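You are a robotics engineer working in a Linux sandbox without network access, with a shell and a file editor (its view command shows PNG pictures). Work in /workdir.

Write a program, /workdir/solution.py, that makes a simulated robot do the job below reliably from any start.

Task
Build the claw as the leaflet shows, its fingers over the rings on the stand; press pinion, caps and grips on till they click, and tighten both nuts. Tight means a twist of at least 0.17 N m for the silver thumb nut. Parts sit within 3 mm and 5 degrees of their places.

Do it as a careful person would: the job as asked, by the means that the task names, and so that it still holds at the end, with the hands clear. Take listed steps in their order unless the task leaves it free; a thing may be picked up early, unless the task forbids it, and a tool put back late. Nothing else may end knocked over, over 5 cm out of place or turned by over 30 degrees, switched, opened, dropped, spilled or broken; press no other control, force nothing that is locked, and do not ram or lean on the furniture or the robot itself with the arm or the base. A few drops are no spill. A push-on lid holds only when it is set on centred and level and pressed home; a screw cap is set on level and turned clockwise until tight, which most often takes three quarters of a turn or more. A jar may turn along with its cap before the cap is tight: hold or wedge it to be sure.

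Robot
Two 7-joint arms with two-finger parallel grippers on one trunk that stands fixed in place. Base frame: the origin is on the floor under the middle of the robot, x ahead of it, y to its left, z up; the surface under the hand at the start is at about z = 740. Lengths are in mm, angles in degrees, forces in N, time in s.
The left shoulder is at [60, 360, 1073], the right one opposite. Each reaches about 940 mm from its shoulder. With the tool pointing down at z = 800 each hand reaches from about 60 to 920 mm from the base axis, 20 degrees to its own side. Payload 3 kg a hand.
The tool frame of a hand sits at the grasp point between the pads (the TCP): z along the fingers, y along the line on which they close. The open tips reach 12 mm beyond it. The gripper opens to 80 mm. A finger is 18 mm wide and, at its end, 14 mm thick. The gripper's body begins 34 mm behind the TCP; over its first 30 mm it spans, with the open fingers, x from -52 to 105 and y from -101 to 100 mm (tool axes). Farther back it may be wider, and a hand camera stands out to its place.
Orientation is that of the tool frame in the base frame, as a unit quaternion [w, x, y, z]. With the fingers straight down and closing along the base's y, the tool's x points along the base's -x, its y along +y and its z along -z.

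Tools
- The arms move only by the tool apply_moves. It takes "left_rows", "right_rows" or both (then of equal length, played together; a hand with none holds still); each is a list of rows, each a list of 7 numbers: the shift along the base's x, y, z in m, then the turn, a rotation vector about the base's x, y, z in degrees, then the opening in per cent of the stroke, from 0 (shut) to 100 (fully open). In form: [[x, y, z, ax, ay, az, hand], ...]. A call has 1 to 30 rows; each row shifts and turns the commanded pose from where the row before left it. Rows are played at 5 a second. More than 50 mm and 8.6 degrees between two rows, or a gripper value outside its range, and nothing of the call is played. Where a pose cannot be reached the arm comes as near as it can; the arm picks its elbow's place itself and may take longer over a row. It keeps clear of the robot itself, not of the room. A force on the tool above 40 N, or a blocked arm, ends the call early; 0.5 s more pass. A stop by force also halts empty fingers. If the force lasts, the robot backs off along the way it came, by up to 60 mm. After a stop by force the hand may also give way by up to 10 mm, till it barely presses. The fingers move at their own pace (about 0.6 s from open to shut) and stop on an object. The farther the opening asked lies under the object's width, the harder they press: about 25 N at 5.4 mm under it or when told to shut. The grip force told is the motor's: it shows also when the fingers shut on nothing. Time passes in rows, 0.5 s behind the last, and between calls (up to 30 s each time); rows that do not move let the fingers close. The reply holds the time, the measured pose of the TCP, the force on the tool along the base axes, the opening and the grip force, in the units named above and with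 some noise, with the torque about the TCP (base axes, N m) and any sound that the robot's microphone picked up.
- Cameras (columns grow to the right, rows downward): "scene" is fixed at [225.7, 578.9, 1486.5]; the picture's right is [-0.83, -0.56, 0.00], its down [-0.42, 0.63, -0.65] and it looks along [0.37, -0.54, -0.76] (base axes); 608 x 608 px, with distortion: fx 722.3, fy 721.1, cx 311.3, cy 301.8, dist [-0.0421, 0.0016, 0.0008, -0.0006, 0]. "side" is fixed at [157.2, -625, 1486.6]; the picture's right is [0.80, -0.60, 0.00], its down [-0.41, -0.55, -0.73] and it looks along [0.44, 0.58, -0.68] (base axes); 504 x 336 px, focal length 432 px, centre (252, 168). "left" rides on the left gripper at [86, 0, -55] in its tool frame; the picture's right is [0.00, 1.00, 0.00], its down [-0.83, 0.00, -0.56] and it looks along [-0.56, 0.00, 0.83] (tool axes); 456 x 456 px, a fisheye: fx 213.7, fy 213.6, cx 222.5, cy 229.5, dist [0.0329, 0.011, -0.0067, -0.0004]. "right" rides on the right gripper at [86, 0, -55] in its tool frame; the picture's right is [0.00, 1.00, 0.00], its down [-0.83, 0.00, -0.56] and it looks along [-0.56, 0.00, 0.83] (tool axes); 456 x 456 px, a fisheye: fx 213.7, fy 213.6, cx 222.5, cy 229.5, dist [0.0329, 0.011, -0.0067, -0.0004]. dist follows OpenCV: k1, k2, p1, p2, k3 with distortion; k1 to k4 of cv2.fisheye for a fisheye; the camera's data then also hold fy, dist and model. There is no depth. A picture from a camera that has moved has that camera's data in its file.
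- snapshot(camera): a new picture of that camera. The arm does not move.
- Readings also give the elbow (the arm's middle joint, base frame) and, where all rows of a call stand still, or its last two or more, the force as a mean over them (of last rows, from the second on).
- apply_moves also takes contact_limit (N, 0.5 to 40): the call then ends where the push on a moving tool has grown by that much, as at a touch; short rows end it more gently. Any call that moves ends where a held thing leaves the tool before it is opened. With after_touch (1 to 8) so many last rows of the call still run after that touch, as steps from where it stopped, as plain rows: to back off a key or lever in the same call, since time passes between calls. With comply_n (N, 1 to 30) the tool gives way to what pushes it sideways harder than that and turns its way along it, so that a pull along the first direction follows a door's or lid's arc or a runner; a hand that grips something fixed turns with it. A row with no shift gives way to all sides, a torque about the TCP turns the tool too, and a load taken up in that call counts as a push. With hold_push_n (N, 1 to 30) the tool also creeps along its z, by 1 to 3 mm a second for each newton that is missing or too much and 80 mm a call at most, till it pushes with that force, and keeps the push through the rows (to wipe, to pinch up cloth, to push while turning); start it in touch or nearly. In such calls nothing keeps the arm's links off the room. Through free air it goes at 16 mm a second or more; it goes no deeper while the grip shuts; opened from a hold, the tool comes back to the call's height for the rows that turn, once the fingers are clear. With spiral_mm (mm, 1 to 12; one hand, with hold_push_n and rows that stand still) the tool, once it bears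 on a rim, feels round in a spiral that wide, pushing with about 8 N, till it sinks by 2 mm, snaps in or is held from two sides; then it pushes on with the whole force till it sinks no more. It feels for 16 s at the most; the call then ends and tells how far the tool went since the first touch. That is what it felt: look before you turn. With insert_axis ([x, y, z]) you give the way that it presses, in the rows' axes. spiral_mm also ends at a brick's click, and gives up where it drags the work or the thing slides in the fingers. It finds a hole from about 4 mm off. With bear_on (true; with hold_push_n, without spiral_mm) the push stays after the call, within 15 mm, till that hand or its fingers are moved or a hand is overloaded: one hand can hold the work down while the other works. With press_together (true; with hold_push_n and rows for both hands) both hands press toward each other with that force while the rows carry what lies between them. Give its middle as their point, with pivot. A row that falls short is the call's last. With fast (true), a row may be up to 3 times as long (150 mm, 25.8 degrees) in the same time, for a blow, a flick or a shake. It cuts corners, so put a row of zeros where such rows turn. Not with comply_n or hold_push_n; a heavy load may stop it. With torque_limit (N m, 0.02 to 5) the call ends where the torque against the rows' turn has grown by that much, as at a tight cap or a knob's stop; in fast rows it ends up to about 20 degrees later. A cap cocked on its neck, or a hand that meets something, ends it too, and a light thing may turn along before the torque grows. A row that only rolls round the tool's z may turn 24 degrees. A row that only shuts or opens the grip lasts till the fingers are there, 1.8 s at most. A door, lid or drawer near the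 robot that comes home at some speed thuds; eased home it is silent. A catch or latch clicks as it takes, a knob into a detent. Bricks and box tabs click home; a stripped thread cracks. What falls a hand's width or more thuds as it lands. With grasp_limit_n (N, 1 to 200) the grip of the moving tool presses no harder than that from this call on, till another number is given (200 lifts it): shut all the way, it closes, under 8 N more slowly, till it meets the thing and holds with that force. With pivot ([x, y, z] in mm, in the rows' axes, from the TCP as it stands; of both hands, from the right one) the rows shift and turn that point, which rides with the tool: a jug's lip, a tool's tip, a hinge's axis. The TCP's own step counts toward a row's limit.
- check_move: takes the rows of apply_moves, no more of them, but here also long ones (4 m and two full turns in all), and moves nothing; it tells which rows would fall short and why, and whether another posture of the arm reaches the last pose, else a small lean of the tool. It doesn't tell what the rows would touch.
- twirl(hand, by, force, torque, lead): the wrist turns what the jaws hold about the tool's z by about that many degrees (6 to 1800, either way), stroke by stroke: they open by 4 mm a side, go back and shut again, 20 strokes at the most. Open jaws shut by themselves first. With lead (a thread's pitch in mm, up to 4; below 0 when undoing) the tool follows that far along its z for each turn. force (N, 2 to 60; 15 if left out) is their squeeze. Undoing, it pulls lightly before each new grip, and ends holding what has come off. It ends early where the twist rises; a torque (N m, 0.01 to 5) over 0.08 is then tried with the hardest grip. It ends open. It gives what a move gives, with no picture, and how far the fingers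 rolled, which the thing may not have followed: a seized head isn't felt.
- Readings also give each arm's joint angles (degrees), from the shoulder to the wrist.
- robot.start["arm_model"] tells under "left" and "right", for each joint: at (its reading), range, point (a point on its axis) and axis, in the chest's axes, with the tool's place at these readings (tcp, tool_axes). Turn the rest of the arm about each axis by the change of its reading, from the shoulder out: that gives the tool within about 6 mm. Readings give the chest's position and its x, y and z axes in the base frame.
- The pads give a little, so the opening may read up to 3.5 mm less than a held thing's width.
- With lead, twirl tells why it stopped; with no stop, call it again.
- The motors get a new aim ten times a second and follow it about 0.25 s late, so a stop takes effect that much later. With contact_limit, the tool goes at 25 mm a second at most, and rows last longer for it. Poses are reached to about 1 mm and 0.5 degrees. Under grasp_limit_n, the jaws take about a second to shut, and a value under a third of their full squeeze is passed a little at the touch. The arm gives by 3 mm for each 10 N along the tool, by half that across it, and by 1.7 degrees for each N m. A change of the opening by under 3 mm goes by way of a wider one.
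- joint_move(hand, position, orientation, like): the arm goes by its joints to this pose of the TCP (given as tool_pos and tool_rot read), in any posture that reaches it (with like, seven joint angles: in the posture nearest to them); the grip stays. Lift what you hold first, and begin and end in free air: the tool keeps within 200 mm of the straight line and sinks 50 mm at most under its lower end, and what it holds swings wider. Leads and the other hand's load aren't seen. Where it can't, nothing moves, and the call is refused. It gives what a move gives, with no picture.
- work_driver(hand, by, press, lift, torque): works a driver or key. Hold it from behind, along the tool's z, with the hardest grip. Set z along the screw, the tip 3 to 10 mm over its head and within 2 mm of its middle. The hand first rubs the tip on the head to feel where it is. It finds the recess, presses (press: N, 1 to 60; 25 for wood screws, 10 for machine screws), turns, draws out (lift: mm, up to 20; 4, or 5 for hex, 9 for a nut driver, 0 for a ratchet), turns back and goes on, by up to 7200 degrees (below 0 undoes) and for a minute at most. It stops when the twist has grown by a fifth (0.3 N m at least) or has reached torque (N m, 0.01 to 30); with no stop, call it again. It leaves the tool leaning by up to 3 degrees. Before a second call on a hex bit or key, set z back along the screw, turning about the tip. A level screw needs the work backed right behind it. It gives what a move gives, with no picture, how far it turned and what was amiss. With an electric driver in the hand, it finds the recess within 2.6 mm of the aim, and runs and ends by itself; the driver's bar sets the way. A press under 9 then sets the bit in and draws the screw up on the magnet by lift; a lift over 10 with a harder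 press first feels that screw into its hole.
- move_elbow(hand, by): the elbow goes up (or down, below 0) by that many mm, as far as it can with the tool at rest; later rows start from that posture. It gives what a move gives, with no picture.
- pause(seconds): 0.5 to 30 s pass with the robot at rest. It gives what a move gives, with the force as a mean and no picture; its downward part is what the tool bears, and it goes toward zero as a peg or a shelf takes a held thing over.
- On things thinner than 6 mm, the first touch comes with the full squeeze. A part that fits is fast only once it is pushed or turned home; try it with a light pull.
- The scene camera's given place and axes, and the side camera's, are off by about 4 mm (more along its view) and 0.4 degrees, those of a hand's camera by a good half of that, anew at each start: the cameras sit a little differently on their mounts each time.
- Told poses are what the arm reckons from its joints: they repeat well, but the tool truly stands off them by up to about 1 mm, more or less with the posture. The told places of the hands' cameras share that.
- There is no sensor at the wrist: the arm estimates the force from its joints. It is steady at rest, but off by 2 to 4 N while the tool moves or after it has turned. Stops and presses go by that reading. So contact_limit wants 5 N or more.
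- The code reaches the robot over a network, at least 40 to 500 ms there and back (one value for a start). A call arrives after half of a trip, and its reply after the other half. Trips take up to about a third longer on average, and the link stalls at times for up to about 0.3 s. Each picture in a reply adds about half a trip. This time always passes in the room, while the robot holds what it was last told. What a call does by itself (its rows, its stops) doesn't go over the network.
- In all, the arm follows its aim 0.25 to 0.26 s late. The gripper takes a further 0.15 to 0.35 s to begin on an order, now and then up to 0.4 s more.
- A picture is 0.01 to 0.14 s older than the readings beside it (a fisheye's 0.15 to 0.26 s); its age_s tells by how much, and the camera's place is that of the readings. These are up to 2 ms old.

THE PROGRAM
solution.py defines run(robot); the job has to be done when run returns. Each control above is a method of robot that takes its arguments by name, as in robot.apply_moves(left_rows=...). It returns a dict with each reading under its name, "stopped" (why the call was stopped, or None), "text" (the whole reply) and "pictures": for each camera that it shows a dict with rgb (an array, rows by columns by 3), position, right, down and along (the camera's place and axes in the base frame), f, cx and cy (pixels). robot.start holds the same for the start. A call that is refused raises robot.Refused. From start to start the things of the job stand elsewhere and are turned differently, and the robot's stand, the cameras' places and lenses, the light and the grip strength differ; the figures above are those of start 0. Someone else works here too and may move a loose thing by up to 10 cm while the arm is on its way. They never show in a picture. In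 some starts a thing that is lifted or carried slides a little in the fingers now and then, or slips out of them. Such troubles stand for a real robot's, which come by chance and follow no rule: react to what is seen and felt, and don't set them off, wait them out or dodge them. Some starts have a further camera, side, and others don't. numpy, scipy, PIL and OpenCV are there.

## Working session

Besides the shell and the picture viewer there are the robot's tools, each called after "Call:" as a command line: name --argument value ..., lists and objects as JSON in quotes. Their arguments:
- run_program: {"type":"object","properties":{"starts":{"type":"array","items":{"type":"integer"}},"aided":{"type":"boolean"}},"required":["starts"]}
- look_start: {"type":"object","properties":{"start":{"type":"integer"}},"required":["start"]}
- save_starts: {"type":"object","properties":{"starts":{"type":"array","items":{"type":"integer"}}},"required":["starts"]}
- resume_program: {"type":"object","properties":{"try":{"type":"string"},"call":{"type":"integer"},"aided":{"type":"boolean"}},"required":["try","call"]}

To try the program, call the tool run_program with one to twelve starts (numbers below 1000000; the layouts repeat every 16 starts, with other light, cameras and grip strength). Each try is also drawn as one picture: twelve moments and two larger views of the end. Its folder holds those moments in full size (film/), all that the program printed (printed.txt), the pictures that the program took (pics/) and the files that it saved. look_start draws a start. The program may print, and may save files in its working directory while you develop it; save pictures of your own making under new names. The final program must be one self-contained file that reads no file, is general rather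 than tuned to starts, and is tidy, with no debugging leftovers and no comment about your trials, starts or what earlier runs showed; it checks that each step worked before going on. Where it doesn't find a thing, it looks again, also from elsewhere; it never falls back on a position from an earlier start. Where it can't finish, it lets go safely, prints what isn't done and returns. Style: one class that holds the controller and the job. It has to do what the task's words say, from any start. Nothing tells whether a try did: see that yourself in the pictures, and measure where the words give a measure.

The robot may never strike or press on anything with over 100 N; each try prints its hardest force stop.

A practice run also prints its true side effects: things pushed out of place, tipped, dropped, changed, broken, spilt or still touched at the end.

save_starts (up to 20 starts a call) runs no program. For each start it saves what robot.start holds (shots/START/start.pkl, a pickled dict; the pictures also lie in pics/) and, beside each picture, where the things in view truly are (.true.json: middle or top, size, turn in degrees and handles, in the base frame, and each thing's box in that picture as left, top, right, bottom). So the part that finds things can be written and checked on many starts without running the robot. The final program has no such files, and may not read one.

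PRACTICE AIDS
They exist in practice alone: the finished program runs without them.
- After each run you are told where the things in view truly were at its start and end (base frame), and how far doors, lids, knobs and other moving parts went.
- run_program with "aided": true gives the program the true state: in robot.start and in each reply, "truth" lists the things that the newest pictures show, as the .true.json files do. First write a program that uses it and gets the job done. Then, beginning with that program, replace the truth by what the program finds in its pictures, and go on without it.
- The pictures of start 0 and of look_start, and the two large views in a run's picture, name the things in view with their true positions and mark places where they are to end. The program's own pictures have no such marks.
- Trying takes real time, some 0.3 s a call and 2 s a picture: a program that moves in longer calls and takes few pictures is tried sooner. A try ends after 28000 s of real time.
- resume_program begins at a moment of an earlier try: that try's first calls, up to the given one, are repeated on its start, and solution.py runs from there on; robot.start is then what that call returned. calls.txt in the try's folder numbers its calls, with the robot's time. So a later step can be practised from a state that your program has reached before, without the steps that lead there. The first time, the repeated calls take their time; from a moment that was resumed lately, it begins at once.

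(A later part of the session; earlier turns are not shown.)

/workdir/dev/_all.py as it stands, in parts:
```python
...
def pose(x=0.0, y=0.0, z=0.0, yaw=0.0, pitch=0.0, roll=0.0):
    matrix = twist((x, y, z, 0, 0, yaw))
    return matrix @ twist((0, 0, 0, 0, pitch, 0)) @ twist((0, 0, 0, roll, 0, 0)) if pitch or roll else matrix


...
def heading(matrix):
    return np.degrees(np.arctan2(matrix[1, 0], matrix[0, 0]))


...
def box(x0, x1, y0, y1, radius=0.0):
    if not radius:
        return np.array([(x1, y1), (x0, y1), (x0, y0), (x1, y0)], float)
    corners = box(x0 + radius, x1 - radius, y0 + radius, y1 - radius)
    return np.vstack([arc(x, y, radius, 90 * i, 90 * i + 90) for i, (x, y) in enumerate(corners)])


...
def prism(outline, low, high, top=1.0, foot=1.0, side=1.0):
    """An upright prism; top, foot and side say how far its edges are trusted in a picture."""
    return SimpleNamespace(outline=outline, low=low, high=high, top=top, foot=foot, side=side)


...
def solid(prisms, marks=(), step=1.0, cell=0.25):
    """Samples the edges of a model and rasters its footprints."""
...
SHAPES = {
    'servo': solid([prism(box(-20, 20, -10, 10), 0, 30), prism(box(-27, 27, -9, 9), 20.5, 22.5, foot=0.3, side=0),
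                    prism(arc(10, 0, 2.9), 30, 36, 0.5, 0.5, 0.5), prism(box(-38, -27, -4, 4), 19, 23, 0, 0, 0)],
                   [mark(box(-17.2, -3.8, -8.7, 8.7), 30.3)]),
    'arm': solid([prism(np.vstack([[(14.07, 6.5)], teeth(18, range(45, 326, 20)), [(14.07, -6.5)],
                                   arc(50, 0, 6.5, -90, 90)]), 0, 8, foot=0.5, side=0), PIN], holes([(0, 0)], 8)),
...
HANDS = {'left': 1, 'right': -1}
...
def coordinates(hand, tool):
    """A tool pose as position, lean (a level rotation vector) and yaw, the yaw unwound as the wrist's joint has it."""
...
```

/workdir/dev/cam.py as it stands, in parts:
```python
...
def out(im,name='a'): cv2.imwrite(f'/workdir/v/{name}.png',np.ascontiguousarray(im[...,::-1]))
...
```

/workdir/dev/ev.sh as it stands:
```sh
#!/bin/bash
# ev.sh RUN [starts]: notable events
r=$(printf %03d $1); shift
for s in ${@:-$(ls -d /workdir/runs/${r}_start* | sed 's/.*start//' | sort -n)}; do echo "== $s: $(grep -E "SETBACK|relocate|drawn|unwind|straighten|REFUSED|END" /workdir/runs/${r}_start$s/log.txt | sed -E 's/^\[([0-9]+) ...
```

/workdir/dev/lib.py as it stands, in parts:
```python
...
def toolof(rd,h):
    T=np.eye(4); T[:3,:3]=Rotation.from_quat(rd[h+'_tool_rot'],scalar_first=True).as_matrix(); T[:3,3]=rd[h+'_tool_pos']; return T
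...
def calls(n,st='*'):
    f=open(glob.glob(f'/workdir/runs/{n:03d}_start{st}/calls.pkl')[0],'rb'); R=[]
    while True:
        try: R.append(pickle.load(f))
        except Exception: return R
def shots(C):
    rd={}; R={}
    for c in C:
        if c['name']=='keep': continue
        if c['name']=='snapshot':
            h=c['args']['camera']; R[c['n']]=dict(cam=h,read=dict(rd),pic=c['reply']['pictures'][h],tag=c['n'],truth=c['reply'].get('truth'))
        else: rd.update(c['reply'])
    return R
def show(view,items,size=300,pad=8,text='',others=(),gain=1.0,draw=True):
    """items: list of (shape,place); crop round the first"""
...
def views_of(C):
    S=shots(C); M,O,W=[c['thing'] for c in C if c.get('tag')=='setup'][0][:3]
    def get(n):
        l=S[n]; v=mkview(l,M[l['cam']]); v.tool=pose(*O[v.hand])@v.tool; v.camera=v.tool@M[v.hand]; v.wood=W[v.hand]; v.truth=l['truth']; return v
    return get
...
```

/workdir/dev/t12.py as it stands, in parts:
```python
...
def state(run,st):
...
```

Call:
run_program --starts '[34,35,36,37,38,39,40,41,43,45,46,47]' --aided true

```text
start 34: the program did not end by itself; ended at 69 s after 35 calls; force stops 0; side effects: none; picture: runs/015_start34/film.png
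truly, at the start (base frame, mm): claw body middle [673.0, 40.0, 775.0], turned -90.0 degrees; blue servo middle [891.0, -218.0, 758.0], turned -101.0 degrees; geared arm middle [612.0, 328.0, 756.0], turned -90.0 degrees; straight link middle [496.0, 203.0, 752.0], turned -103.0 degrees; left claw finger middle [737.0, 304.0, 755.0], turned -49.0 degrees; short brass spacer middle [602.0, -315.0, 745.0], turned 88.0 degrees; geared arm middle [497.0, 109.0, 752.0], turned 140.0 degrees; straight link middle [730.0, 445.0, 752.0], turned -129.0 degrees; right claw finger middle [725.0, 193.0, 755.0], turned 87.0 degrees; short brass spacer middle [748.0, -312.0, 745.0], turned 24.0 degrees; claw cover middle [722.0, -234.0, 754.0], turned -90.0 degrees; red pinion middle [600.0, -108.0, 752.0], turned 4.0 degrees; push-on cap middle [709.0, -84.0, 750.0], turned -115.0 degrees; push-on cap middle [486.0, -144.0, 746.0], turned -180.0 degrees; rubber grip middle [544.0, -321.0, 749.0], turned -13.0 degrees; silver thumb nut middle [629.0, -266.0, 750.0], turned 42.0 degrees
truly, at the end (base frame, mm): claw body middle [673.0, 40.0, 775.0], turned -90.0 degrees; blue servo middle [891.0, -218.0, 758.0], turned -101.0 degrees; geared arm middle [612.0, 328.0, 756.0], turned -90.0 degrees; straight link middle [496.0, 203.0, 752.0], turned -103.0 degrees; left claw finger middle [737.0, 304.0, 755.0], turned -49.0 degrees; short brass spacer middle [602.0, -315.0, 745.0], turned 88.0 degrees; geared arm middle [497.0, 109.0, 752.0], turned 140.0 degrees; straight link middle [730.0, 445.0, 752.0], turned -129.0 degrees; right claw finger middle [725.0, 193.0, 755.0], turned 87.0 degrees; short brass spacer middle [748.0, -312.0, 745.0], turned 24.0 degrees; claw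 cover middle [722.0, -234.0, 754.0], turned -90.0 degrees; red pinion middle [600.0, -108.0, 752.0], turned 4.0 degrees; push-on cap middle [709.0, -84.0, 750.0], turned -115.0 degrees; push-on cap middle [486.0, -144.0, 746.0], turned -180.0 degrees; rubber grip middle [544.0, -321.0, 749.0], turned -13.0 degrees; silver thumb nut middle [629.0, -266.0, 750.0], turned 42.0 degrees

start 35: the program ran to its end; ended at 1215 s after 504 calls; force stops 0; side effects: none; picture: runs/015_start35/film.png
truly, at the start (base frame, mm): claw body middle [677.0, -47.0, 775.0], turned -86.0 degrees; blue servo middle [588.0, -296.0, 762.0], turned 163.0 degrees; geared arm middle [595.0, 183.0, 756.0], turned -79.0 degrees; straight link middle [446.0, 283.0, 752.0], turned -37.0 degrees; left claw finger middle [731.0, 202.0, 755.0], turned -90.0 degrees; short brass spacer middle [463.0, -349.0, 745.0], turned -177.0 degrees; geared arm middle [441.0, 127.0, 752.0], turned 164.0 degrees; straight link middle [629.0, 301.0, 752.0], turned -82.0 degrees; right claw finger middle [728.0, 114.0, 755.0], turned -70.0 degrees; short brass spacer middle [794.0, -261.0, 749.0], turned -128.0 degrees; claw cover middle [722.0, -334.0, 754.0], turned -90.0 degrees; red pinion middle [535.0, -183.0, 748.0], turned -156.0 degrees; push-on cap middle [808.0, -156.0, 746.0], turned -7.0 degrees; push-on cap middle [516.0, -293.0, 746.0], turned -13.0 degrees; rubber grip middle [503.0, -360.0, 749.0], turned -135.0 degrees; silver thumb nut middle [535.0, -251.0, 746.0], turned -148.0 degrees
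truly, at the end (base frame, mm): claw body middle [677.0, -47.0, 775.0], turned -85.0 degrees; blue servo middle [595.0, -86.0, 776.0], turned -85.0 degrees; geared arm middle [645.0, -21.0, 800.0], turned -52.0 degrees; straight link middle [692.0, -71.0, 800.0], turned -121.0 degrees; left claw finger middle [720.0, -11.0, 807.0], turned -85.0 degrees; geared arm middle [649.0, -78.0, 800.0], turned -121.0 degrees; straight link middle [689.0, -21.0, 800.0], turned -52.0 degrees; right claw finger middle [724.0, -77.0, 807.0], turned -85.0 degrees; claw cover middle [643.0, -50.0, 800.0], turned 94.0 degrees; red pinion middle [610.0, -85.0, 796.0], turned -14.0 degrees; push-on cap middle [713.0, -84.0, 810.0], turned 73.0 degrees; push-on cap middle [676.0, -95.0, 810.0], turned 6.0 degrees; rubber grip middle [773.0, -60.0, 814.0], turned 169.0 degrees; silver thumb nut middle [598.0, -54.0, 809.0], turned -11.0 degrees; push-on cap middle [708.0, -6.0, 810.0], turned -30.0 degrees; push-on cap middle [670.0, -2.0, 810.0], turned 128.0 degrees
The claw is built.

start 36: the program crashed; ended at 740 s after 301 calls; force stops 1, the hardest at 40 N; side effects: none; picture: runs/015_start36/film.png
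truly, at the start (base frame, mm): claw body middle [673.0, -67.0, 775.0], turned -89.0 degrees; blue servo middle [585.0, -472.0, 758.0], turned -55.0 degrees; geared arm middle [609.0, 362.0, 752.0], turned 70.0 degrees; straight link middle [509.0, 194.0, 752.0], turned 114.0 degrees; left claw finger middle [731.0, 201.0, 755.0], turned -90.0 degrees; short brass spacer middle [790.0, -256.0, 749.0], turned 149.0 degrees; geared arm middle [426.0, 210.0, 752.0], turned 155.0 degrees; straight link middle [753.0, 258.0, 756.0], turned 97.0 degrees; right claw finger middle [650.0, 119.0, 755.0], turned 81.0 degrees; short brass spacer middle [750.0, -398.0, 745.0], turned 179.0 degrees; claw cover middle [722.0, -334.0, 754.0], turned -90.0 degrees; red pinion middle [680.0, -417.0, 748.0], turned -168.0 degrees; push-on cap middle [508.0, -290.0, 746.0], turned -96.0 degrees; rubber grip middle [516.0, -47.0, 749.0], turned 32.0 degrees; silver thumb nut middle [628.0, -204.0, 750.0], turned 7.0 degrees; push-on cap middle [456.0, -91.0, 746.0], turned -53.0 degrees
truly, at the end (base frame, mm): claw body middle [673.0, -69.0, 775.0], turned -88.0 degrees; blue servo middle [589.0, -106.0, 776.0], turned -87.0 degrees; geared arm middle [644.0, -99.0, 800.0], turned -123.0 degrees; straight link middle [685.0, -44.0, 800.0], turned -53.0 degrees; left claw finger middle [731.0, 201.0, 755.0], turned -90.0 degrees; short brass spacer middle [684.0, -69.0, 793.0], turned -165.0 degrees; geared arm middle [641.0, -42.0, 800.0], turned -53.0 degrees; straight link middle [687.0, -95.0, 800.0], turned -123.0 degrees; right claw finger middle [650.0, 119.0, 755.0], turned 81.0 degrees; short brass spacer middle [594.0, -73.0, 793.0], turned 59.0 degrees; claw cover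 middle [638.0, -71.0, 800.0], turned 92.0 degrees; red pinion middle [605.0, -105.0, 796.0], turned -15.0 degrees; push-on cap middle [508.0, -290.0, 746.0], turned -96.0 degrees; rubber grip middle [516.0, -47.0, 749.0], turned 32.0 degrees; silver thumb nut middle [594.0, -73.0, 809.0], turned 84.0 degrees; push-on cap middle [456.0, -91.0, 746.0], turned -53.0 degrees
Traceback (most recent call last):
  File "solution.py", line 1780, in run
    try: _run(_Spy(robot))
         ~~~~^^^^^^^^^^^^^
  File "solution.py", line 1745, in run
    b.build()
    ~~~~~~~^^
  File "solution.py", line 1722, in build
    self.advance()
    ~~~~~~~~~~~~^^
  File "solution.py", line 1705, in advance
    (self.tighten if last.kind == 'nut' else self.press)(last)
    ~~~~~~~~~~~~~~~~~~~~~~~~~~~~~~~~~~~~~~~~~~~~~~~~~~~~^^^^^^
  File "solution.py", line 1608, in tighten
    if self.sink(hand, self.steer(hand, axis, nut.rise), 5) > 2.5:
                                              ^^^^^^^^
AttributeError: 'types.SimpleNamespace' object has no attribute 'rise'

start 37: the program ran to its end; ended at 1312 s after 541 calls; force stops 0; side effects: none; picture: runs/015_start37/film.png
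truly, at the start (base frame, mm): claw body middle [673.0, 40.0, 775.0], turned -90.0 degrees; blue servo middle [475.0, -52.0, 758.0], turned 32.0 degrees; geared arm middle [640.0, 286.0, 756.0], turned -173.0 degrees; straight link middle [496.0, 112.0, 752.0], turned 13.0 degrees; left claw finger middle [809.0, 370.0, 751.0], turned -143.0 degrees; short brass spacer middle [615.0, -209.0, 749.0], turned 106.0 degrees; geared arm middle [659.0, 427.0, 752.0], turned 34.0 degrees; straight link middle [493.0, 419.0, 752.0], turned -26.0 degrees; right claw finger middle [737.0, 172.0, 755.0], turned 74.0 degrees; short brass spacer middle [520.0, -199.0, 745.0], turned 98.0 degrees; claw cover middle [722.0, -234.0, 754.0], turned -90.0 degrees; red pinion middle [863.0, -240.0, 748.0], turned -65.0 degrees; push-on cap middle [482.0, -311.0, 746.0], turned 146.0 degrees; push-on cap middle [748.0, -170.0, 750.0], turned -170.0 degrees; rubber grip middle [671.0, -316.0, 749.0], turned -58.0 degrees; silver thumb nut middle [584.0, -300.0, 748.0], turned -166.0 degrees
truly, at the end (base frame, mm): claw body middle [674.0, 38.0, 775.0], turned -91.0 degrees; blue servo middle [589.0, 7.0, 776.0], turned -91.0 degrees; geared arm middle [645.0, 67.0, 800.0], turned -56.0 degrees; straight link middle [688.0, 63.0, 800.0], turned -57.0 degrees; left claw finger middle [720.0, 71.0, 807.0], turned -91.0 degrees; geared arm middle [644.0, 10.0, 800.0], turned -126.0 degrees; straight link middle [687.0, 13.0, 800.0], turned -125.0 degrees; right claw finger middle [720.0, 5.0, 807.0], turned -91.0 degrees; claw cover middle [640.0, 38.0, 800.0], turned 89.0 degrees; red pinion middle [605.0, 7.0, 796.0], turned -54.0 degrees; push-on cap middle [670.0, -8.0, 810.0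], turned 176.0 degrees; push-on cap middle [708.0, -2.0, 810.0], turned -156.0 degrees; rubber grip middle [769.0, 17.0, 814.0], turned -103.0 degrees; silver thumb nut middle [685.0, 38.0, 809.0], turned 148.0 degrees; push-on cap middle [709.0, 77.0, 810.0], turned -48.0 degrees; push-on cap middle [671.0, 85.0, 810.0], turned -165.0 degrees
The claw is built.

start 38: the program ran to its end; ended at 1172 s after 524 calls; force stops 0; side effects: none; picture: runs/015_start38/film.png
truly, at the start (base frame, mm): claw body middle [700.0, 36.0, 775.0], turned -88.0 degrees; blue servo middle [775.0, -142.0, 762.0], turned 13.0 degrees; geared arm middle [611.0, 431.0, 752.0], turned -123.0 degrees; straight link middle [722.0, 307.0, 756.0], turned -68.0 degrees; left claw finger middle [815.0, 359.0, 751.0], turned -159.0 degrees; short brass spacer middle [789.0, 137.0, 745.0], turned -45.0 degrees; geared arm middle [612.0, 262.0, 756.0], turned -90.0 degrees; straight link middle [520.0, 225.0, 752.0], turned 134.0 degrees; right claw finger middle [731.0, 223.0, 755.0], turned -90.0 degrees; short brass spacer middle [571.0, -316.0, 745.0], turned -64.0 degrees; claw cover middle [722.0, -234.0, 754.0], turned -90.0 degrees; red pinion middle [509.0, 66.0, 748.0], turned 73.0 degrees; push-on cap middle [461.0, -315.0, 746.0], turned 33.0 degrees; push-on cap middle [498.0, 18.0, 746.0], turned 108.0 degrees; rubber grip middle [589.0, -173.0, 753.0], turned -4.0 degrees; silver thumb nut middle [584.0, -88.0, 750.0], turned 73.0 degrees
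truly, at the end (base frame, mm): claw body middle [702.0, 34.0, 775.0], turned -86.0 degrees; blue servo middle [619.0, -4.0, 776.0], turned -86.0 degrees; geared arm middle [674.0, 4.0, 800.0], turned -121.0 degrees; straight link middle [717.0, 10.0, 800.0], turned -121.0 degrees; left claw finger middle [745.0, 70.0, 807.0], turned -87.0 degrees; geared arm middle [670.0, 61.0, 800.0], turned -52.0 degrees; straight link middle [714.0, 60.0, 800.0], turned -53.0 degrees; right claw finger middle [750.0, 4.0, 807.0], turned -86.0 degrees; claw cover middle [668.0, 32.0, 800.0], turned 94.0 degrees; red pinion middle [634.0, -3.0, 796.0], turned -15.0 degrees; push-on cap middle [701.0, -13.0, 810.0], turned 51.0 degrees; push-on cap middle [734.0, 75.0, 810.0], turned 111.0 degrees; rubber grip middle [796.0, 59.0, 814.0], turned 119.0 degrees; silver thumb nut middle [623.0, 29.0, 809.0], turned 142.0 degrees; push-on cap middle [695.0, 80.0, 810.0], turned -59.0 degrees; push-on cap middle [739.0, -3.0, 810.0], turned -18.0 degrees
The claw is built.

start 39: the program ran to its end; ended at 1026 s after 506 calls; force stops 0; side effects: none; picture: runs/015_start39/film.png
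truly, at the start (base frame, mm): claw body middle [667.0, 22.0, 775.0], turned -90.0 degrees; blue servo middle [743.0, -175.0, 762.0], turned 77.0 degrees; geared arm middle [632.0, 466.0, 752.0], turned 23.0 degrees; straight link middle [451.0, -5.0, 752.0], turned 135.0 degrees; left claw finger middle [725.0, 311.0, 755.0], turned -88.0 degrees; short brass spacer middle [536.0, -106.0, 745.0], turned -4.0 degrees; geared arm middle [611.0, 264.0, 756.0], turned 110.0 degrees; straight link middle [443.0, 279.0, 752.0], turned -15.0 degrees; right claw finger middle [728.0, 232.0, 755.0], turned -88.0 degrees; short brass spacer middle [514.0, 142.0, 745.0], turned 89.0 degrees; claw cover middle [722.0, -234.0, 754.0], turned -90.0 degrees; red pinion middle [585.0, -145.0, 752.0], turned 33.0 degrees; push-on cap middle [735.0, 132.0, 746.0], turned 19.0 degrees; push-on cap middle [782.0, -307.0, 746.0], turned -108.0 degrees; rubber grip middle [520.0, -244.0, 749.0], turned 151.0 degrees; silver thumb nut middle [787.0, -123.0, 750.0], turned 68.0 degrees
truly, at the end (base frame, mm): claw body middle [668.0, 21.0, 775.0], turned -88.0 degrees; blue servo middle [584.0, -14.0, 776.0], turned -89.0 degrees; geared arm middle [639.0, -9.0, 800.0], turned -124.0 degrees; straight link middle [681.0, 46.0, 800.0], turned -53.0 degrees; left claw finger middle [712.0, 56.0, 807.0], turned -87.0 degrees; geared arm middle [637.0, 48.0, 800.0], turned -53.0 degrees; straight link middle [682.0, -4.0, 800.0], turned -124.0 degrees; right claw finger middle [714.0, -12.0, 807.0], turned -88.0 degrees; claw cover middle [635.0, 19.0, 800.0], turned 92.0 degrees; red pinion middle [600.0, -14.0, 796.0], turned 165.0 degrees; push-on cap middle [701.0, 61.0, 810.0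], turned 37.0 degrees; push-on cap middle [665.0, -27.0, 810.0], turned -127.0 degrees; rubber grip middle [763.0, 3.0, 814.0], turned 78.0 degrees; silver thumb nut middle [589.0, 18.0, 809.0], turned -137.0 degrees; push-on cap middle [662.0, 67.0, 810.0], turned -163.0 degrees; push-on cap middle [703.0, -18.0, 810.0], turned -95.0 degrees
The claw is built.

start 40: the program ran to its end; ended at 1172 s after 534 calls; force stops 0; side effects: none; picture: runs/015_start40/film.png
truly, at the start (base frame, mm): claw body middle [734.0, 56.0, 775.0], turned -92.0 degrees; blue servo middle [676.0, -94.0, 762.0], turned -170.0 degrees; geared arm middle [542.0, 395.0, 752.0], turned -162.0 degrees; straight link middle [506.0, -48.0, 752.0], turned -149.0 degrees; left claw finger middle [715.0, 336.0, 755.0], turned 94.0 degrees; short brass spacer middle [626.0, -208.0, 749.0], turned 94.0 degrees; geared arm middle [544.0, 278.0, 752.0], turned -23.0 degrees; straight link middle [682.0, 189.0, 756.0], turned -45.0 degrees; right claw finger middle [782.0, 209.0, 755.0], turned -90.0 degrees; short brass spacer middle [568.0, 83.0, 745.0], turned 80.0 degrees; claw cover middle [772.0, -234.0, 754.0], turned -90.0 degrees; red pinion middle [719.0, -106.0, 752.0], turned 162.0 degrees; push-on cap middle [791.0, -177.0, 750.0], turned 137.0 degrees; push-on cap middle [782.0, -64.0, 746.0], turned -64.0 degrees; rubber grip middle [804.0, -281.0, 753.0], turned 26.0 degrees; silver thumb nut middle [531.0, -188.0, 746.0], turned 63.0 degrees
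truly, at the end (base frame, mm): claw body middle [735.0, 55.0, 775.0], turned -92.0 degrees; blue servo middle [649.0, 25.0, 776.0], turned -92.0 degrees; geared arm middle [704.0, 26.0, 800.0], turned -128.0 degrees; straight link middle [747.0, 29.0, 800.0], turned -127.0 degrees; left claw finger middle [782.0, 86.0, 807.0], turned -92.0 degrees; geared arm middle [706.0, 84.0, 800.0], turned -58.0 degrees; straight link middle [749.0, 79.0, 800.0], turned -58.0 degrees; right claw finger middle [779.0, 19.0, 807.0], turned -91.0 degrees; claw cover middle [702.0, 55.0, 800.0], turned 88.0 degrees; red pinion middle [664.0, 24.0, 796.0], turned -55.0 degrees; push-on cap middle [733.0, 101.0, 810.0], turned -119.0 degrees; push-on cap middle [771.0, 92.0, 810.0], turned -37.0 degrees; rubber grip middle [831.0, 71.0, 814.0], turned 114.0 degrees; silver thumb nut middle [656.0, 57.0, 809.0], turned 146.0 degrees; push-on cap middle [729.0, 7.0, 810.0], turned -24.0 degrees; push-on cap middle [767.0, 13.0, 810.0], turned 74.0 degrees
The claw is built.

start 41: the program ran to its end; ended at 1094 s after 478 calls; force stops 0; side effects: none; picture: runs/015_start41/film.png
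truly, at the start (base frame, mm): claw body middle [723.0, -10.0, 775.0], turned -90.0 degrees; blue servo middle [658.0, -146.0, 762.0], turned 133.0 degrees; geared arm middle [531.0, 120.0, 752.0], turned 11.0 degrees; straight link middle [584.0, 356.0, 752.0], turned -38.0 degrees; left claw finger middle [810.0, 178.0, 755.0], turned 67.0 degrees; short brass spacer middle [741.0, -367.0, 745.0], turned 172.0 degrees; geared arm middle [662.0, 174.0, 756.0], turned 98.0 degrees; straight link middle [507.0, 18.0, 752.0], turned 114.0 degrees; right claw finger middle [831.0, 359.0, 751.0], turned -116.0 degrees; short brass spacer middle [870.0, -80.0, 745.0], turned 4.0 degrees; claw cover middle [772.0, -284.0, 754.0], turned -90.0 degrees; red pinion middle [653.0, -367.0, 748.0], turned 131.0 degrees; push-on cap middle [550.0, -90.0, 746.0], turned -77.0 degrees; push-on cap middle [584.0, -380.0, 746.0], turned -11.0 degrees; rubber grip middle [475.0, -206.0, 749.0], turned -64.0 degrees; silver thumb nut middle [503.0, -103.0, 746.0], turned 129.0 degrees
truly, at the end (base frame, mm): claw body middle [684.0, -9.0, 775.0], turned -90.0 degrees; blue servo middle [599.0, -41.0, 776.0], turned -90.0 degrees; geared arm middle [654.0, -37.0, 800.0], turned -124.0 degrees; straight link middle [697.0, -34.0, 800.0], turned -124.0 degrees; left claw finger middle [730.0, 23.0, 807.0], turned -91.0 degrees; geared arm middle [655.0, 20.0, 800.0], turned -56.0 degrees; straight link middle [698.0, 16.0, 800.0], turned -57.0 degrees; right claw finger middle [729.0, -41.0, 807.0], turned -90.0 degrees; claw cover middle [650.0, -9.0, 800.0], turned 90.0 degrees; red pinion middle [614.0, -41.0, 796.0], turned -89.0 degrees; push-on cap middle [718.0, -48.0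, 810.0], turned -47.0 degrees; push-on cap middle [584.0, -380.0, 746.0], turned -11.0 degrees; rubber grip middle [475.0, -206.0, 749.0], turned -64.0 degrees; silver thumb nut middle [605.0, -9.0, 809.0], turned -170.0 degrees; push-on cap middle [719.0, 30.0, 810.0], turned -60.0 degrees; push-on cap middle [877.0, -406.0, 746.0], turned 63.0 degrees
Stopped because the jaws find no good hold on the part. Not done: cap, cap, grip, grip, fingers over the rings.

start 43: the program ran to its end; ended at 1440 s after 549 calls; force stops 0; side effects: none; picture: runs/015_start43/film.png
truly, at the start (base frame, mm): claw body middle [733.0, 0.0, 775.0], turned -90.0 degrees; blue servo middle [655.0, -173.0, 762.0], turned -49.0 degrees; geared arm middle [538.0, 216.0, 752.0], turned 33.0 degrees; straight link middle [527.0, 49.0, 752.0], turned 81.0 degrees; left claw finger middle [766.0, 229.0, 755.0], turned -165.0 degrees; short brass spacer middle [545.0, -22.0, 745.0], turned -42.0 degrees; geared arm middle [676.0, 193.0, 756.0], turned -76.0 degrees; straight link middle [579.0, 310.0, 752.0], turned 133.0 degrees; right claw finger middle [788.0, 405.0, 751.0], turned -137.0 degrees; short brass spacer middle [840.0, -100.0, 745.0], turned -94.0 degrees; claw cover middle [772.0, -284.0, 754.0], turned -90.0 degrees; red pinion middle [518.0, -130.0, 748.0], turned -122.0 degrees; push-on cap middle [684.0, -423.0, 746.0], turned 28.0 degrees; push-on cap middle [677.0, -114.0, 746.0], turned 119.0 degrees; rubber grip middle [602.0, -368.0, 749.0], turned -40.0 degrees; silver thumb nut middle [612.0, -320.0, 750.0], turned 86.0 degrees
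truly, at the end (base frame, mm): claw body middle [694.0, 0.0, 775.0], turned -88.0 degrees; blue servo middle [611.0, -35.0, 776.0], turned -88.0 degrees; geared arm middle [665.0, -30.0, 800.0], turned -124.0 degrees; straight link middle [707.0, 26.0, 800.0], turned -53.0 degrees; left claw finger middle [738.0, 35.0, 807.0], turned -88.0 degrees; geared arm middle [663.0, 28.0, 800.0], turned -52.0 degrees; straight link middle [708.0, -25.0, 800.0], turned -124.0 degrees; right claw finger middle [741.0, -32.0, 807.0], turned -87.0 degrees; claw cover middle [661.0, -2.0, 800.0], turned 92.0 degrees; red pinion middle [626.0, -35.0, 796.0], turned -15.0 degrees; push-on cap middle [691.0, -48.0, 810.0], turned 60.0 degrees; push-on cap middle [727.0, 41.0, 810.0], turned 91.0 degrees; rubber grip middle [789.0, -17.0, 814.0], turned -53.0 degrees; silver thumb nut middle [615.0, -3.0, 809.0], turned 142.0 degrees; push-on cap middle [729.0, -39.0, 810.0], turned 138.0 degrees; push-on cap middle [688.0, 47.0, 810.0], turned -55.0 degrees
The claw is built.

start 45: the program ran to its end; ended at 1303 s after 562 calls; force stops 0; side effects: none; picture: runs/015_start45/film.png
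truly, at the start (base frame, mm): claw body middle [738.0, 22.0, 775.0], turned -91.0 degrees; blue servo middle [546.0, -67.0, 758.0], turned -144.0 degrees; geared arm middle [662.0, 328.0, 756.0], turned -90.0 degrees; straight link middle [508.0, 254.0, 752.0], turned 94.0 degrees; left claw finger middle [817.0, 444.0, 751.0], turned 72.0 degrees; short brass spacer middle [531.0, -155.0, 745.0], turned -103.0 degrees; geared arm middle [480.0, 89.0, 752.0], turned 88.0 degrees; straight link middle [570.0, 435.0, 752.0], turned 176.0 degrees; right claw finger middle [718.0, 228.0, 755.0], turned -177.0 degrees; short brass spacer middle [600.0, -343.0, 745.0], turned 26.0 degrees; claw cover middle [772.0, -234.0, 754.0], turned -90.0 degrees; red pinion middle [501.0, -268.0, 748.0], turned 38.0 degrees; push-on cap middle [656.0, 229.0, 750.0], turned 122.0 degrees; push-on cap middle [877.0, -168.0, 746.0], turned -162.0 degrees; rubber grip middle [634.0, -118.0, 753.0], turned 149.0 degrees; silver thumb nut middle [815.0, -313.0, 746.0], turned 171.0 degrees
truly, at the end (base frame, mm): claw body middle [738.0, 21.0, 775.0], turned -89.0 degrees; blue servo middle [653.0, -13.0, 776.0], turned -89.0 degrees; geared arm middle [709.0, -8.0, 800.0], turned -124.0 degrees; straight link middle [751.0, 46.0, 800.0], turned -54.0 degrees; left claw finger middle [783.0, 55.0, 807.0], turned -89.0 degrees; geared arm middle [708.0, 49.0, 800.0], turned -53.0 degrees; straight link middle [752.0, -4.0, 800.0], turned -124.0 degrees; right claw finger middle [784.0, -12.0, 807.0], turned -89.0 degrees; claw cover middle [705.0, 20.0, 800.0], turned 91.0 degrees; red pinion middle [669.0, -13.0, 796.0], turned 164.0 degrees; push-on cap middle [771.0, 61.0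, 810.0], turned 123.0 degrees; push-on cap middle [733.0, 68.0, 810.0], turned 156.0 degrees; rubber grip middle [833.0, 3.0, 814.0], turned -76.0 degrees; silver thumb nut middle [749.0, 21.0, 809.0], turned 157.0 degrees; push-on cap middle [772.0, -18.0, 810.0], turned -139.0 degrees; push-on cap middle [735.0, -26.0, 810.0], turned -96.0 degrees
The claw is built.

start 46: the program ran to its end; ended at 595 s after 282 calls; force stops 2, the hardest at 40 N; side effects: none; picture: runs/015_start46/film.png
truly, at the start (base frame, mm): claw body middle [673.0, 90.0, 775.0], turned -90.0 degrees; blue servo middle [454.0, -2.0, 758.0], turned -9.0 degrees; geared arm middle [481.0, 308.0, 752.0], turned 111.0 degrees; straight link middle [755.0, 475.0, 752.0], turned 174.0 degrees; left claw finger middle [617.0, 262.0, 755.0], turned -6.0 degrees; short brass spacer middle [823.0, 67.0, 745.0], turned -58.0 degrees; geared arm middle [523.0, 405.0, 752.0], turned 30.0 degrees; straight link middle [729.0, 189.0, 752.0], turned 96.0 degrees; right claw finger middle [731.0, 273.0, 755.0], turned -90.0 degrees; short brass spacer middle [588.0, -50.0, 749.0], turned -127.0 degrees; claw cover middle [722.0, -184.0, 754.0], turned -90.0 degrees; red pinion middle [624.0, -320.0, 748.0], turned -151.0 degrees; push-on cap middle [527.0, 210.0, 746.0], turned 25.0 degrees; push-on cap middle [478.0, 112.0, 746.0], turned -24.0 degrees; rubber grip middle [712.0, -112.0, 753.0], turned -137.0 degrees; silver thumb nut middle [583.0, -153.0, 750.0], turned 8.0 degrees
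truly, at the end (base frame, mm): claw body middle [635.0, 92.0, 775.0], turned -90.0 degrees; blue servo middle [549.0, 60.0, 776.0], turned -90.0 degrees; geared arm middle [605.0, 121.0, 800.0], turned -56.0 degrees; straight link middle [648.0, 68.0, 800.0], turned -123.0 degrees; left claw finger middle [617.0, 262.0, 755.0], turned -6.0 degrees; short brass spacer middle [823.0, 67.0, 745.0], turned -58.0 degrees; geared arm middle [605.0, 65.0, 800.0], turned -122.0 degrees; straight link middle [648.0, 117.0, 800.0], turned -57.0 degrees; right claw finger middle [731.0, 273.0, 755.0], turned -90.0 degrees; short brass spacer middle [646.0, 92.0, 793.0], turned -98.0 degrees; claw cover middle [722.0, -184.0, 754.0], turned -90.0 degrees; red pinion middle [565.0, 60.0, 796.0], turned -19.0 degrees; push-on cap middle [527.0, 210.0, 746.0], turned 25.0 degrees; push-on cap middle [478.0, 112.0, 746.0], turned -24.0 degrees; rubber grip middle [712.0, -112.0, 753.0], turned -137.0 degrees; silver thumb nut middle [583.0, -153.0, 750.0], turned 8.0 degrees
Stopped because stopped in row 2 (left hand): the force on the tool passed its limit at 40 N (the readings are from after the stop); the commanded pose is now the measured one. Not done: spacer, cover, nut, nut, left finger, right finger, cap, cap, cap, cap, grip, grip, fingers over the rings.

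start 47: the program ran to its end; ended at 1453 s after 752 calls; force stops 0; side effects: none; picture: runs/015_start47/film.png
truly, at the start (base frame, mm): claw body middle [679.0, 55.0, 775.0], turned -87.0 degrees; blue servo middle [387.0, -164.0, 758.0], turned 168.0 degrees; geared arm middle [785.0, 407.0, 752.0], turned 53.0 degrees; straight link middle [406.0, 254.0, 752.0], turned 83.0 degrees; left claw finger middle [731.0, 302.0, 755.0], turned -90.0 degrees; short brass spacer middle [645.0, -300.0, 745.0], turned -126.0 degrees; geared arm middle [485.0, 75.0, 752.0], turned -1.0 degrees; straight link middle [715.0, 174.0, 756.0], turned -108.0 degrees; right claw finger middle [731.0, 223.0, 755.0], turned -90.0 degrees; short brass spacer middle [615.0, -370.0, 745.0], turned -54.0 degrees; claw cover middle [722.0, -234.0, 754.0], turned -90.0 degrees; red pinion middle [714.0, -114.0, 752.0], turned -46.0 degrees; push-on cap middle [612.0, -321.0, 746.0], turned -47.0 degrees; push-on cap middle [474.0, -54.0, 746.0], turned -164.0 degrees; rubber grip middle [715.0, -169.0, 753.0], turned 68.0 degrees; silver thumb nut middle [586.0, -210.0, 750.0], turned -61.0 degrees
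truly, at the end (base frame, mm): claw body middle [679.0, 56.0, 775.0], turned -87.0 degrees; blue servo middle [595.0, 19.0, 776.0], turned -87.0 degrees; geared arm middle [649.0, 23.0, 800.0], turned -129.0 degrees; straight link middle [694.0, 31.0, 800.0], turned -122.0 degrees; left claw finger middle [731.0, 302.0, 755.0], turned -90.0 degrees; short brass spacer middle [690.0, 56.0, 793.0], turned 73.0 degrees; geared arm middle [647.0, 84.0, 800.0], turned -49.0 degrees; straight link middle [691.0, 81.0, 800.0], turned -52.0 degrees; right claw finger middle [731.0, 223.0, 755.0], turned -90.0 degrees; short brass spacer middle [600.0, 52.0, 793.0], turned 64.0 degrees; claw cover middle [654.0, 34.0, 805.0], turned 78.0 degrees; red pinion middle [611.0, 20.0, 796.0], turned 97.0 degrees; push-on cap middle [612.0, -321.0, 746.0], turned -47.0 degrees; push-on cap middle [474.0, -54.0, 746.0], turned -164.0 degrees; rubber grip middle [715.0, -169.0, 753.0], turned 68.0 degrees; silver thumb nut middle [586.0, -210.0, 750.0], turned -61.0 degrees
Stopped because no cover is to be seen. Not done: cover, nut, nut, left finger, right finger, cap, cap, cap, cap, grip, grip, fingers over the rings.
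```

```bash
cd /workdir/dev; free -m; cat /sys/fs/cgroup/memory.max /sys/fs/cgroup/memory.events 2>/dev/null; bash ev.sh 15 | cut -c1-900; tail -5 ../runs/015_start34/log.txt; cat ../runs/015_start34/printed.txt | tail -3 | cut -c1-300; grep -h cpu ../runs/015_*/log.txt | tr '\n' ' '
```

```text
               total        used        free      shared  buff/cache   available
Mem:            3984         347        3301          13         571        3636
Swap:              0           0           0
== 34: 
== 35: 77 !arm is not where it was seen;358 relocate 52.52;403 relocate 47.91;497 END True;
== 36: 121 relocate 55.33;296 !stopped in row 6 (right hand): the force on the tool passed its l;
== 37: 43 !servo is not where it was seen;137 !link is not where it was seen;291 relocate inf;373 relocate 47.21;402 relocate inf;533 END True;
== 38: 140 relocate inf;364 relocate 47.45;517 END True;
== 39: 60 !arm is not where it was seen;270 relocate inf;494 straighten grip 1.43 0;499 END True;
== 40: 350 relocate 50.59;377 relocate 25.81;457 relocate 24.9;512 straighten cap -1.82 0;521 straighten grip -3.41 0;526 END True;
== 41: 46 !servo is not where it was seen;152 relocate inf;169 drawn;391 relocate 48.05;460 !cap is not where it was seen;460 relocate inf;470 !cap is not where it was seen;470 relocate inf;470 !jaws find no good hold on the part;470 relocate inf;470 !jaws find no good hold on the part;470 relocate inf;470 !jaws find no good hold on the part;470 relocate inf;470 !jaws find no good hold on the part;470 relocate inf;470 !jaws find no good hold on the part;470 relocate inf;470 !jaws find no good hold on the part;470 relocate inf;470 !jaws find no good hold on the part;470 relocate inf;470 !jaws find no good hold on the part;471 END False;
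== 43: 146 relocate 68.55;151 drawn;371 straighten link 2.11 -0.52;415 relocate 27.58;534 straighten grip -2.41 0;541 END True;
== 45: 196 relocate inf;357 straighten link 2.86 1.57;422 !cap is not where it was seen;540 straighten cap -2.82 0;549 straighten grip 2.19 0;554 END True;
== 46: 106 relocate 73.87;121 !link lies otherwise than it seemed;154 relocate inf;162 !spacer is not where it was seen;162 relocate inf;178 drawn;190 !spacer is not where it was seen;206 relocate inf;210 !stopped in row 5 (right hand): the force on the tool passed its l;211 relocate inf;218 !jaws met something beside the spacer;219 relocate inf;225 !jaws met something beside the spacer;226 relocate inf;232 !jaws met something beside the spacer;233 relocate inf;239 !jaws met something beside the spacer;240 relocate inf;246 !jaws met something beside the spacer;247 relocate inf;253 !jaws met something beside the spacer;254 relocate inf;260 !jaws met something beside the spacer;261 relocate inf;267 !jaws met something beside the spacer;268 relocate inf;273 !stopped in row 2 (left hand): the force on the tool passed its li;275 END False;
== 47: 45 !servo is not where it was seen;62 relocate 22.39;136 relocate 51.14;226 !stopped in row 27 (right hand): the held thing left the tool; the;291 !no cover is to be seen;348 !no cover is to be seen;404 !no cover is to be seen;460 !no cover is to be seen;516 !no cover is to be seen;573 !no cover is to be seen;628 !no cover is to be seen;686 !no cover is to be seen;742 !no cover is to be seen;744 END False;
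[27 45s] mount left [ 0.87 -1.36  5.89  0.24 -0.    0.03] offset [ 0.    0.   -0.52]
[35 68s] mount right [ 2.19  0.88  0.49 -0.01  0.2   0.06] offset [ 0.42 -0.67 -0.3 ]
[504 1214s] cpu 99.58 [301 740s] cpu 69.21 [541 1312s] cpu 114.6 [524 1172s] cpu 112.68 [506 1026s] cpu 94.29 [534 1172s] cpu 157.06 [478 1094s] cpu 130.78 [549 1440s] cpu 129.75 [562 1303s] cpu 136.47 [282 594s] cpu 80.27 [752 1453s] cpu 164.99 
```

```bash
cd /workdir/dev && (dmesg 2>/dev/null | grep -i -E "oom|killed" | tail -3 | cut -c1-250); cat lg.sh; bash lg.sh 15 36 280 301 | cut -c1-250; cat > cl.py <<'EOF'
from lib import *
# cl.py RUN ST A B : calls
run,st,a,b=map(int,sys.argv[1:5]); C=calls(run,st)
for c in C:
    if a<=c['n']<=b and c['name'] not in('keep','snapshot','start'):
        r=c['reply']; hs=[h for h in HANDS if h+'_rows' in c['args'] or c['args'].get('hand')==h]
        for h in hs:
            rows=np.array(c['args'].get(h+'_rows',[[0]*7])); o={k:v for k,v in c['args'].items() if 'rows' not in k and k!='hand'}
            print(c['n'],h[0],len(rows),(rows[:,:6].sum(0)*[1e3,1e3,1e3,1,1,1]).round(1),*o.values(),'->',coordinates(h,toolof(r,h)).round(1),'F',np.round(r[h+'_wrist_force']),'w',r[h+'_gripper_width'],*([np.round(r[h+'_joint angles'])] if len(sys.argv)>5 else []),r.get('heard') or '',(r['stopped'] or '')[:20])
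EOF
python cl.py 15 36 288 301 j | sed -E 's/ +/ /g'
```

```text
#!/bin/bash
# lg.sh run start from to [grep]
awk -v a=$3 -v b=$4 '{n=substr($1,2)+0} n>=a&&n<=b' /workdir/runs/$(printf %03d $1)_start$2/log.txt | grep -E "${5:-.}" | sed -E 's/^\[([0-9]+) [0-9]+s\]/\1/; s/(\.[0-9])[0-9]([] ])/\1\2/g; s/-?0\. /0 /g; s/\[ +/[/g' | tr -s ' ' | cut -c1-150
282 stand [-0.9 -0.2 -0.0] z -0.0 0.55
282 built nut [-0.1 -0.0 -0.7 0 ] 0.66
282 ===== 10 nut
282 pick nut right cost 1.5 at [446. -253. 740.] grasp [0 0 16.5] tool [0 0 60.] open 10 10
284 loose [0.5 -0.8 0 0 0 0 ] 0.5 0.5
286 loose [-0.1 0.2 0 0 0 0 ] 0.5 0.52
288 shut [0.1 0.6 -0.1 0.0 -0.2 0.2] w 22.6
291 held [0.0 0.1 -0.4 0.1 -0.2 0 ] 0.6 w 22.6
291 stand [0.0 0.0 -0.2] z -0.1 0.61
293 over2 [-0.0 0.4 4.0 -0.1 -0.0 0.1]
294 entry [-0.6 -0.5 -0.1 -0.1 -0.0 0.1] above -0.16
295 down [-0.5 -0.5 -0.1 -0.1 -0.2 0.3] False
296 STOPPED stopped in row 6 (right hand): the force on the tool passed its limit at 40 N (the readings are from after the stop); the commanded pose i
296 SETBACK stopped in row 6 (right hand): the force on the tool passed its limit at 40 N (the readings are from after the stop); the commanded pose i
300 stand [0.3 -3.5 1.9 ] z 0.0 0.6
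300 built nut [-0.0 0.0 4.2 0 ] 0.61
301 cpu 69.21
288 r 2 [0. 0. 0. 0. 0. 0.] 200 -> [ 446.9 -253.1 755.9 -0.2 0.1 60.3] F [-1. -0. 1.] w 22.6 [ 17. 22. -1. 153. 3. 6. -47.] 
289 r 4 [ 0. 0. 25. 0. -0. -0.] -> [ 446.6 -252.4 781.1 -0.2 0.1 60.3] F [ 1. 0. -1.] w 22.6 [ 18. 16. -2. 154. 2. 10. -46.] 
290 r 15 [236.8 185.1 64.7 0.2 -0.1 15.7] -> [683.2 -67.5 845.9 0.2 0.1 75.9] F [1. 1. 0.] w 22.6 [ 24. 40. 1. 94. -1. 46. -50.] 
292 r 6 [ 0.5 0.1 -13.6 -0.3 0. -0.2] -> [684.2 -67.9 832. -0.3 0. 75.9] F [ 1. 2. -1.] w 22.6 [ 24. 42. 1. 93. -1. 45. -50.] 
293 r 4 [-0.3 0.3 -5.2 0. -0. -0. ] -> [683.5 -67. 827.3 -0.3 0. 75.9] F [ 1. 1. -1.] w 22.6 [ 24. 42. 1. 93. -1. 44. -50.] 
294 r 5 [ 0.1 -0.3 -4. 0. -0. -0. ] 14 -> [683.2 -68.1 823.1 -0.3 0. 75.9] F [-1. -0. 2.] w 22.6 [ 24. 43. 1. 93. -1. 44. -50.] 
295 r 3 [ 0. 0. -1.8 0. -0. 0. ] 14 -> [683.2 -68.1 823.1 -0.3 -0.1 76. ] F [-2. -2. 4.] w 22.6 [ 24. 43. 1. 93. -1. 44. -50.] 
296 r 7 [ 0. 0. 0. 0. 0. 114.1] -> [683.4 -69.3 821.5 -0.3 -0.2 177.6] F [-3. -0. 2.] w 22.6 [ 8. 45. 19. 93. -20. 46. -141.] stopped in row 6 (ri
297 r 2 [0. 0. 1.3 0. 0. 0. ] -> [683. -68.8 821.5 -0.1 -0.1 177.7] F [ 1. 0. -5.] w 22.6 [ 8. 45. 20. 93. -20. 45. -141.] 
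298 r 2 [0. 0. 0. 0. 0. 0.] 200 -> [683.1 -67.8 823. -0.2 -0.2 177.7] F [-0. 2. -1.] w 28.6 [ 8. 45. 20. 93. -20. 46. -141.] 
299 r 9 [ 0. 0. 45. 0. 0. -0.] -> [683.8 -68.6 868.4 -0.2 -0.2 177.7] F [-1. 1. -1.] w 28.6 [ 7. 40. 21. 94. -18. 50. -142.] 
301 r 9 [ 0. -0.6 -23.3 0.2 0.2 12.2] -> [683.3 -68.4 844.8 0.4 -0.1 189.9] F [0. 1. 0.] w 29.6 [ 6. 43. 23. 93. -21. 48. -153.] 
```

```bash
cd /workdir/dev && bash lg.sh 15 46 150 275 'pick|SETB|found|loose|drawn' | cut -c1-170 | head -50; python - <<'EOF'
from t12 import *
b=state(15,46); print(b.leaflet[1][:3,3], heading(b.leaflet[1]))
C=calls(15,46); V=views_of(C); S=list(shots(C)); print([n for n in S if 150<n<230])
sp=max([p for p in b.loose if p.kind=='spacer'],key=lambda p:p.place[0,3]); print(sp.place[:3,3],sp.share)
Lf=b.leaflet[1]@pose(roll=-90)@pose(pitch=-63)
ns=[n for n in S if 154<n<220][:8]
ims=[show(V(n),[(solid([prism(box(-40,40,-40,40),0,1,0.01,0,0)],step=40),sp.place),(SHAPES['sheet'],Lf),(SHAPES['spacer'],sp.place)],size=330,text=str(n)) for n in [5,7]+[n for n in S if 154<n<165 or 180<n<192 or 206<n<220]][:12]
while len(ims)%4: ims.append(ims[0]*0)
out(np.vstack([np.hstack(ims[i:i+4]) for i in range(0,len(ims),4)]))
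EOF
```

```text
154 pick spacer left cost 29.5 at [821. 68. 740.] grasp [0 14.5 18.6] tool [0 -5. -0.] open 39.0 -12
156 loose [1.2 0.0 0 0 0 0 ] 0.4 0.39
158 loose [1.7 2.2 0 0 0 0 ] 0.1 0.1
162 found spacer [826. 67. 746.] 0.3 0.2 lean 90.0
162 SETBACK the spacer is not where it was seen
162 pick cap left cost 0.5 at [519. 86. 740.] grasp [0 0 14.5] tool [0 0 -30.] open 10 -13
164 loose [0.8 0.3 0 0 0 0 ] 0.6 0.59
166 loose [0.1 -0.0 0 0 0 0 ] 0.5 0.56
178 drawn [-40.1 1.1 0.1 ] 4.2
181 pick spacer left cost 59.0 at [826. 67. 746.] grasp [-12.3 1. 5.6] tool [5. -25. -181.] open 10 -12
183 loose [0 -0.2 -2.5 2.9 0 0 ] 0.3 0.17
185 loose [-0.7 1.3 0.2 8.0 3.5 -26.6] 0.2 0.15
190 found spacer [822. 72. 746.] 0.3 0.3 lean 90.0
190 SETBACK the spacer is not where it was seen
190 pick spacer left cost 2.5 at [587. -50 744.] grasp [0 0 17.4] tool [5. 1. -84.] open 10 10
192 loose [1.0 0.8 0 0 0 0 ] 0.8 0.67
194 loose [0.2 -0.3 0 0 0 0 ] 0.7 0.67
206 pick spacer right cost 115.1 at [822. 72. 746.] grasp [-14.6 -2.1 7.1] tool [23. -22. 67.] open 6 -12
209 loose [0 2.7 -0.0 8.3 0 0 ] 0.5 0.41
210 SETBACK stopped in row 5 (right hand): the force on the tool passed its limit at 40 N (the readings are from after the stop); the commanded pose i
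211 pick spacer left cost 111.6 at [824. 71. 746.] grasp [-14.6 -2.1 5.4] tool [20 -25. 59.] open 6 -12
214 loose [0 0.6 -0.0 5.0 0 0 ] 0.5 0.41
216 loose [0 0.3 0.7 7.8 0 0 ] 0.3 0.3
218 SETBACK the jaws met something beside the spacer
219 pick spacer left cost 103.4 at [825. 70 746.] grasp [-10.2 0 7.4] tool [23. -20 49.] open 6 -12
221 loose [0 0.0 -0.7 0.1 0 0 ] 0.5 0.4
223 loose [0 -0.0 0.8 0.2 0 0 ] 0.3 0.26
225 SETBACK the jaws met something beside the spacer
226 pick spacer left cost 117.8 at [824. 70 746.] grasp [-10.2 0 7.3] tool [22. -20 48.] open 6 -12
228 loose [0 -0.1 -0.7 -0.5 0 0 ] 0.5 0.4
230 loose [0 -0.0 0.2 1.4 0 0 ] 0.3 0.25
232 SETBACK the jaws met something beside the spacer
233 pick spacer left cost 131.8 at [825. 71. 746.] grasp [-10.2 0 7.3] tool [22. -20 48.] open 6 -12
235 loose [0 0.1 -0.1 0.2 0 0 ] 0.4 0.36
237 loose [0 -0.0 -0.0 0.2 0 0 ] 0.3 0.28
239 SETBACK the jaws met something beside the spacer
240 pick spacer left cost 146.3 at [825. 71. 746.] grasp [-10.2 0 7.3] tool [22. -20 47.] open 6 -12
242 loose [0 0.1 -0.4 -0.5 0 0 ] 0.5 0.4
244 loose [0 -0.1 0.4 0.1 0 0 ] 0.3 0.27
246 SETBACK the jaws met something beside the spacer
247 pick spacer left cost 161.8 at [825. 71. 746.] grasp [-10.2 0 7.3] tool [22. -20 47.] open 6 -12
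249 loose [0 0.1 -0.2 0.2 0 0 ] 0.4 0.38
251 loose [0 -0.1 1.1 -0.2 0 0 ] 0.3 0.27
253 SETBACK the jaws met something beside the spacer
254 pick spacer left cost 176.7 at [824. 70 746.] grasp [-10.2 0 7.3] tool [22. -20 47.] open 6 -12
256 loose [0 0.0 -1.0 0.1 0 0 ] 0.5 0.41
258 loose [0 0.1 0.7 3.8 0 0 ] 0.3 0.24
260 SETBACK the jaws met something beside the spacer
261 pick spacer left cost 188.3 at [825. 70 746.] grasp [-10.2 0 7.3] tool [21. -22. 43.] open 6 -12
263 loose [0 0.0 -0.8 -0.2 0 0 ] 0.4 0.37
stock  740.0
[858.06 -42.9  740.  ] 0.019937830110279824
[154, 156, 158, 160, 162, 164, 166, 175, 181, 183, 185, 188, 190, 192, 194, 199, 206, 209, 214, 216, 221, 223, 228]
[821.08  67.79 740.  ] 0.4064817486473928Traceback (most recent call last):
  File "<stdin>", line 7, in <module>
  File "/workdir/dev/lib.py", line 46, in get
    l=S[n]; v=mkview(l,M[l['cam']]); v.tool=pose(*O[v.hand])@v.tool; v.camera=v.tool@M[v.hand]; v.wood=W[v.hand]; v.truth=l['truth']; return v
      ~^^^
KeyError: 5
```

View /workdir/v/a.png

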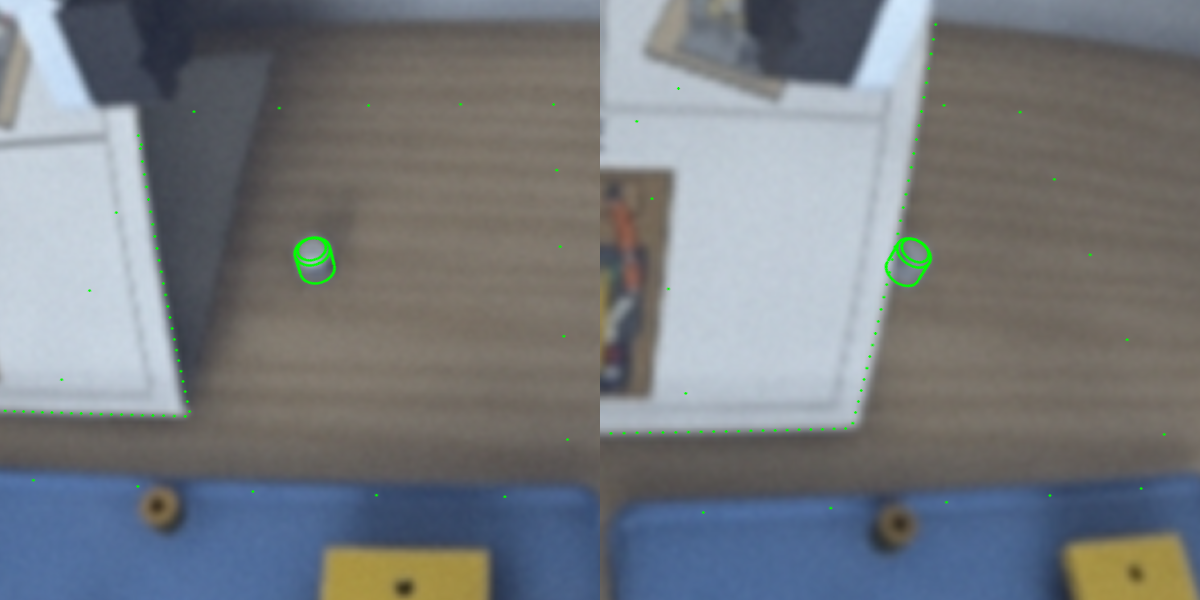

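```bash
cd /workdir/dev && cat >> lib.py <<'EOF'
def tiles(ims,k=4):
    ims=list(ims)
    while len(ims)%k: ims.append(ims[0]*0)
    out(np.vstack([np.hstack(ims[i:i+k]) for i in range(0,len(ims),k)]))
def frame(place,r=40): return (solid([prism(box(-r,r,-r,r),0,1,0.01,0,0)],step=400),place)
EOF
python - <<'EOF'
from t12 import *
b=state(15,46)
C=calls(15,46); V=views_of(C)
P=pose(822.5,67.5,740)
tiles([show(V(n),[frame(P,25)],size=300,text=str(n),gain=1.3) for n in (156,158,160,162,183,185,188,190,209,214,216,223)])
EOF
```

```text
(no output)
```

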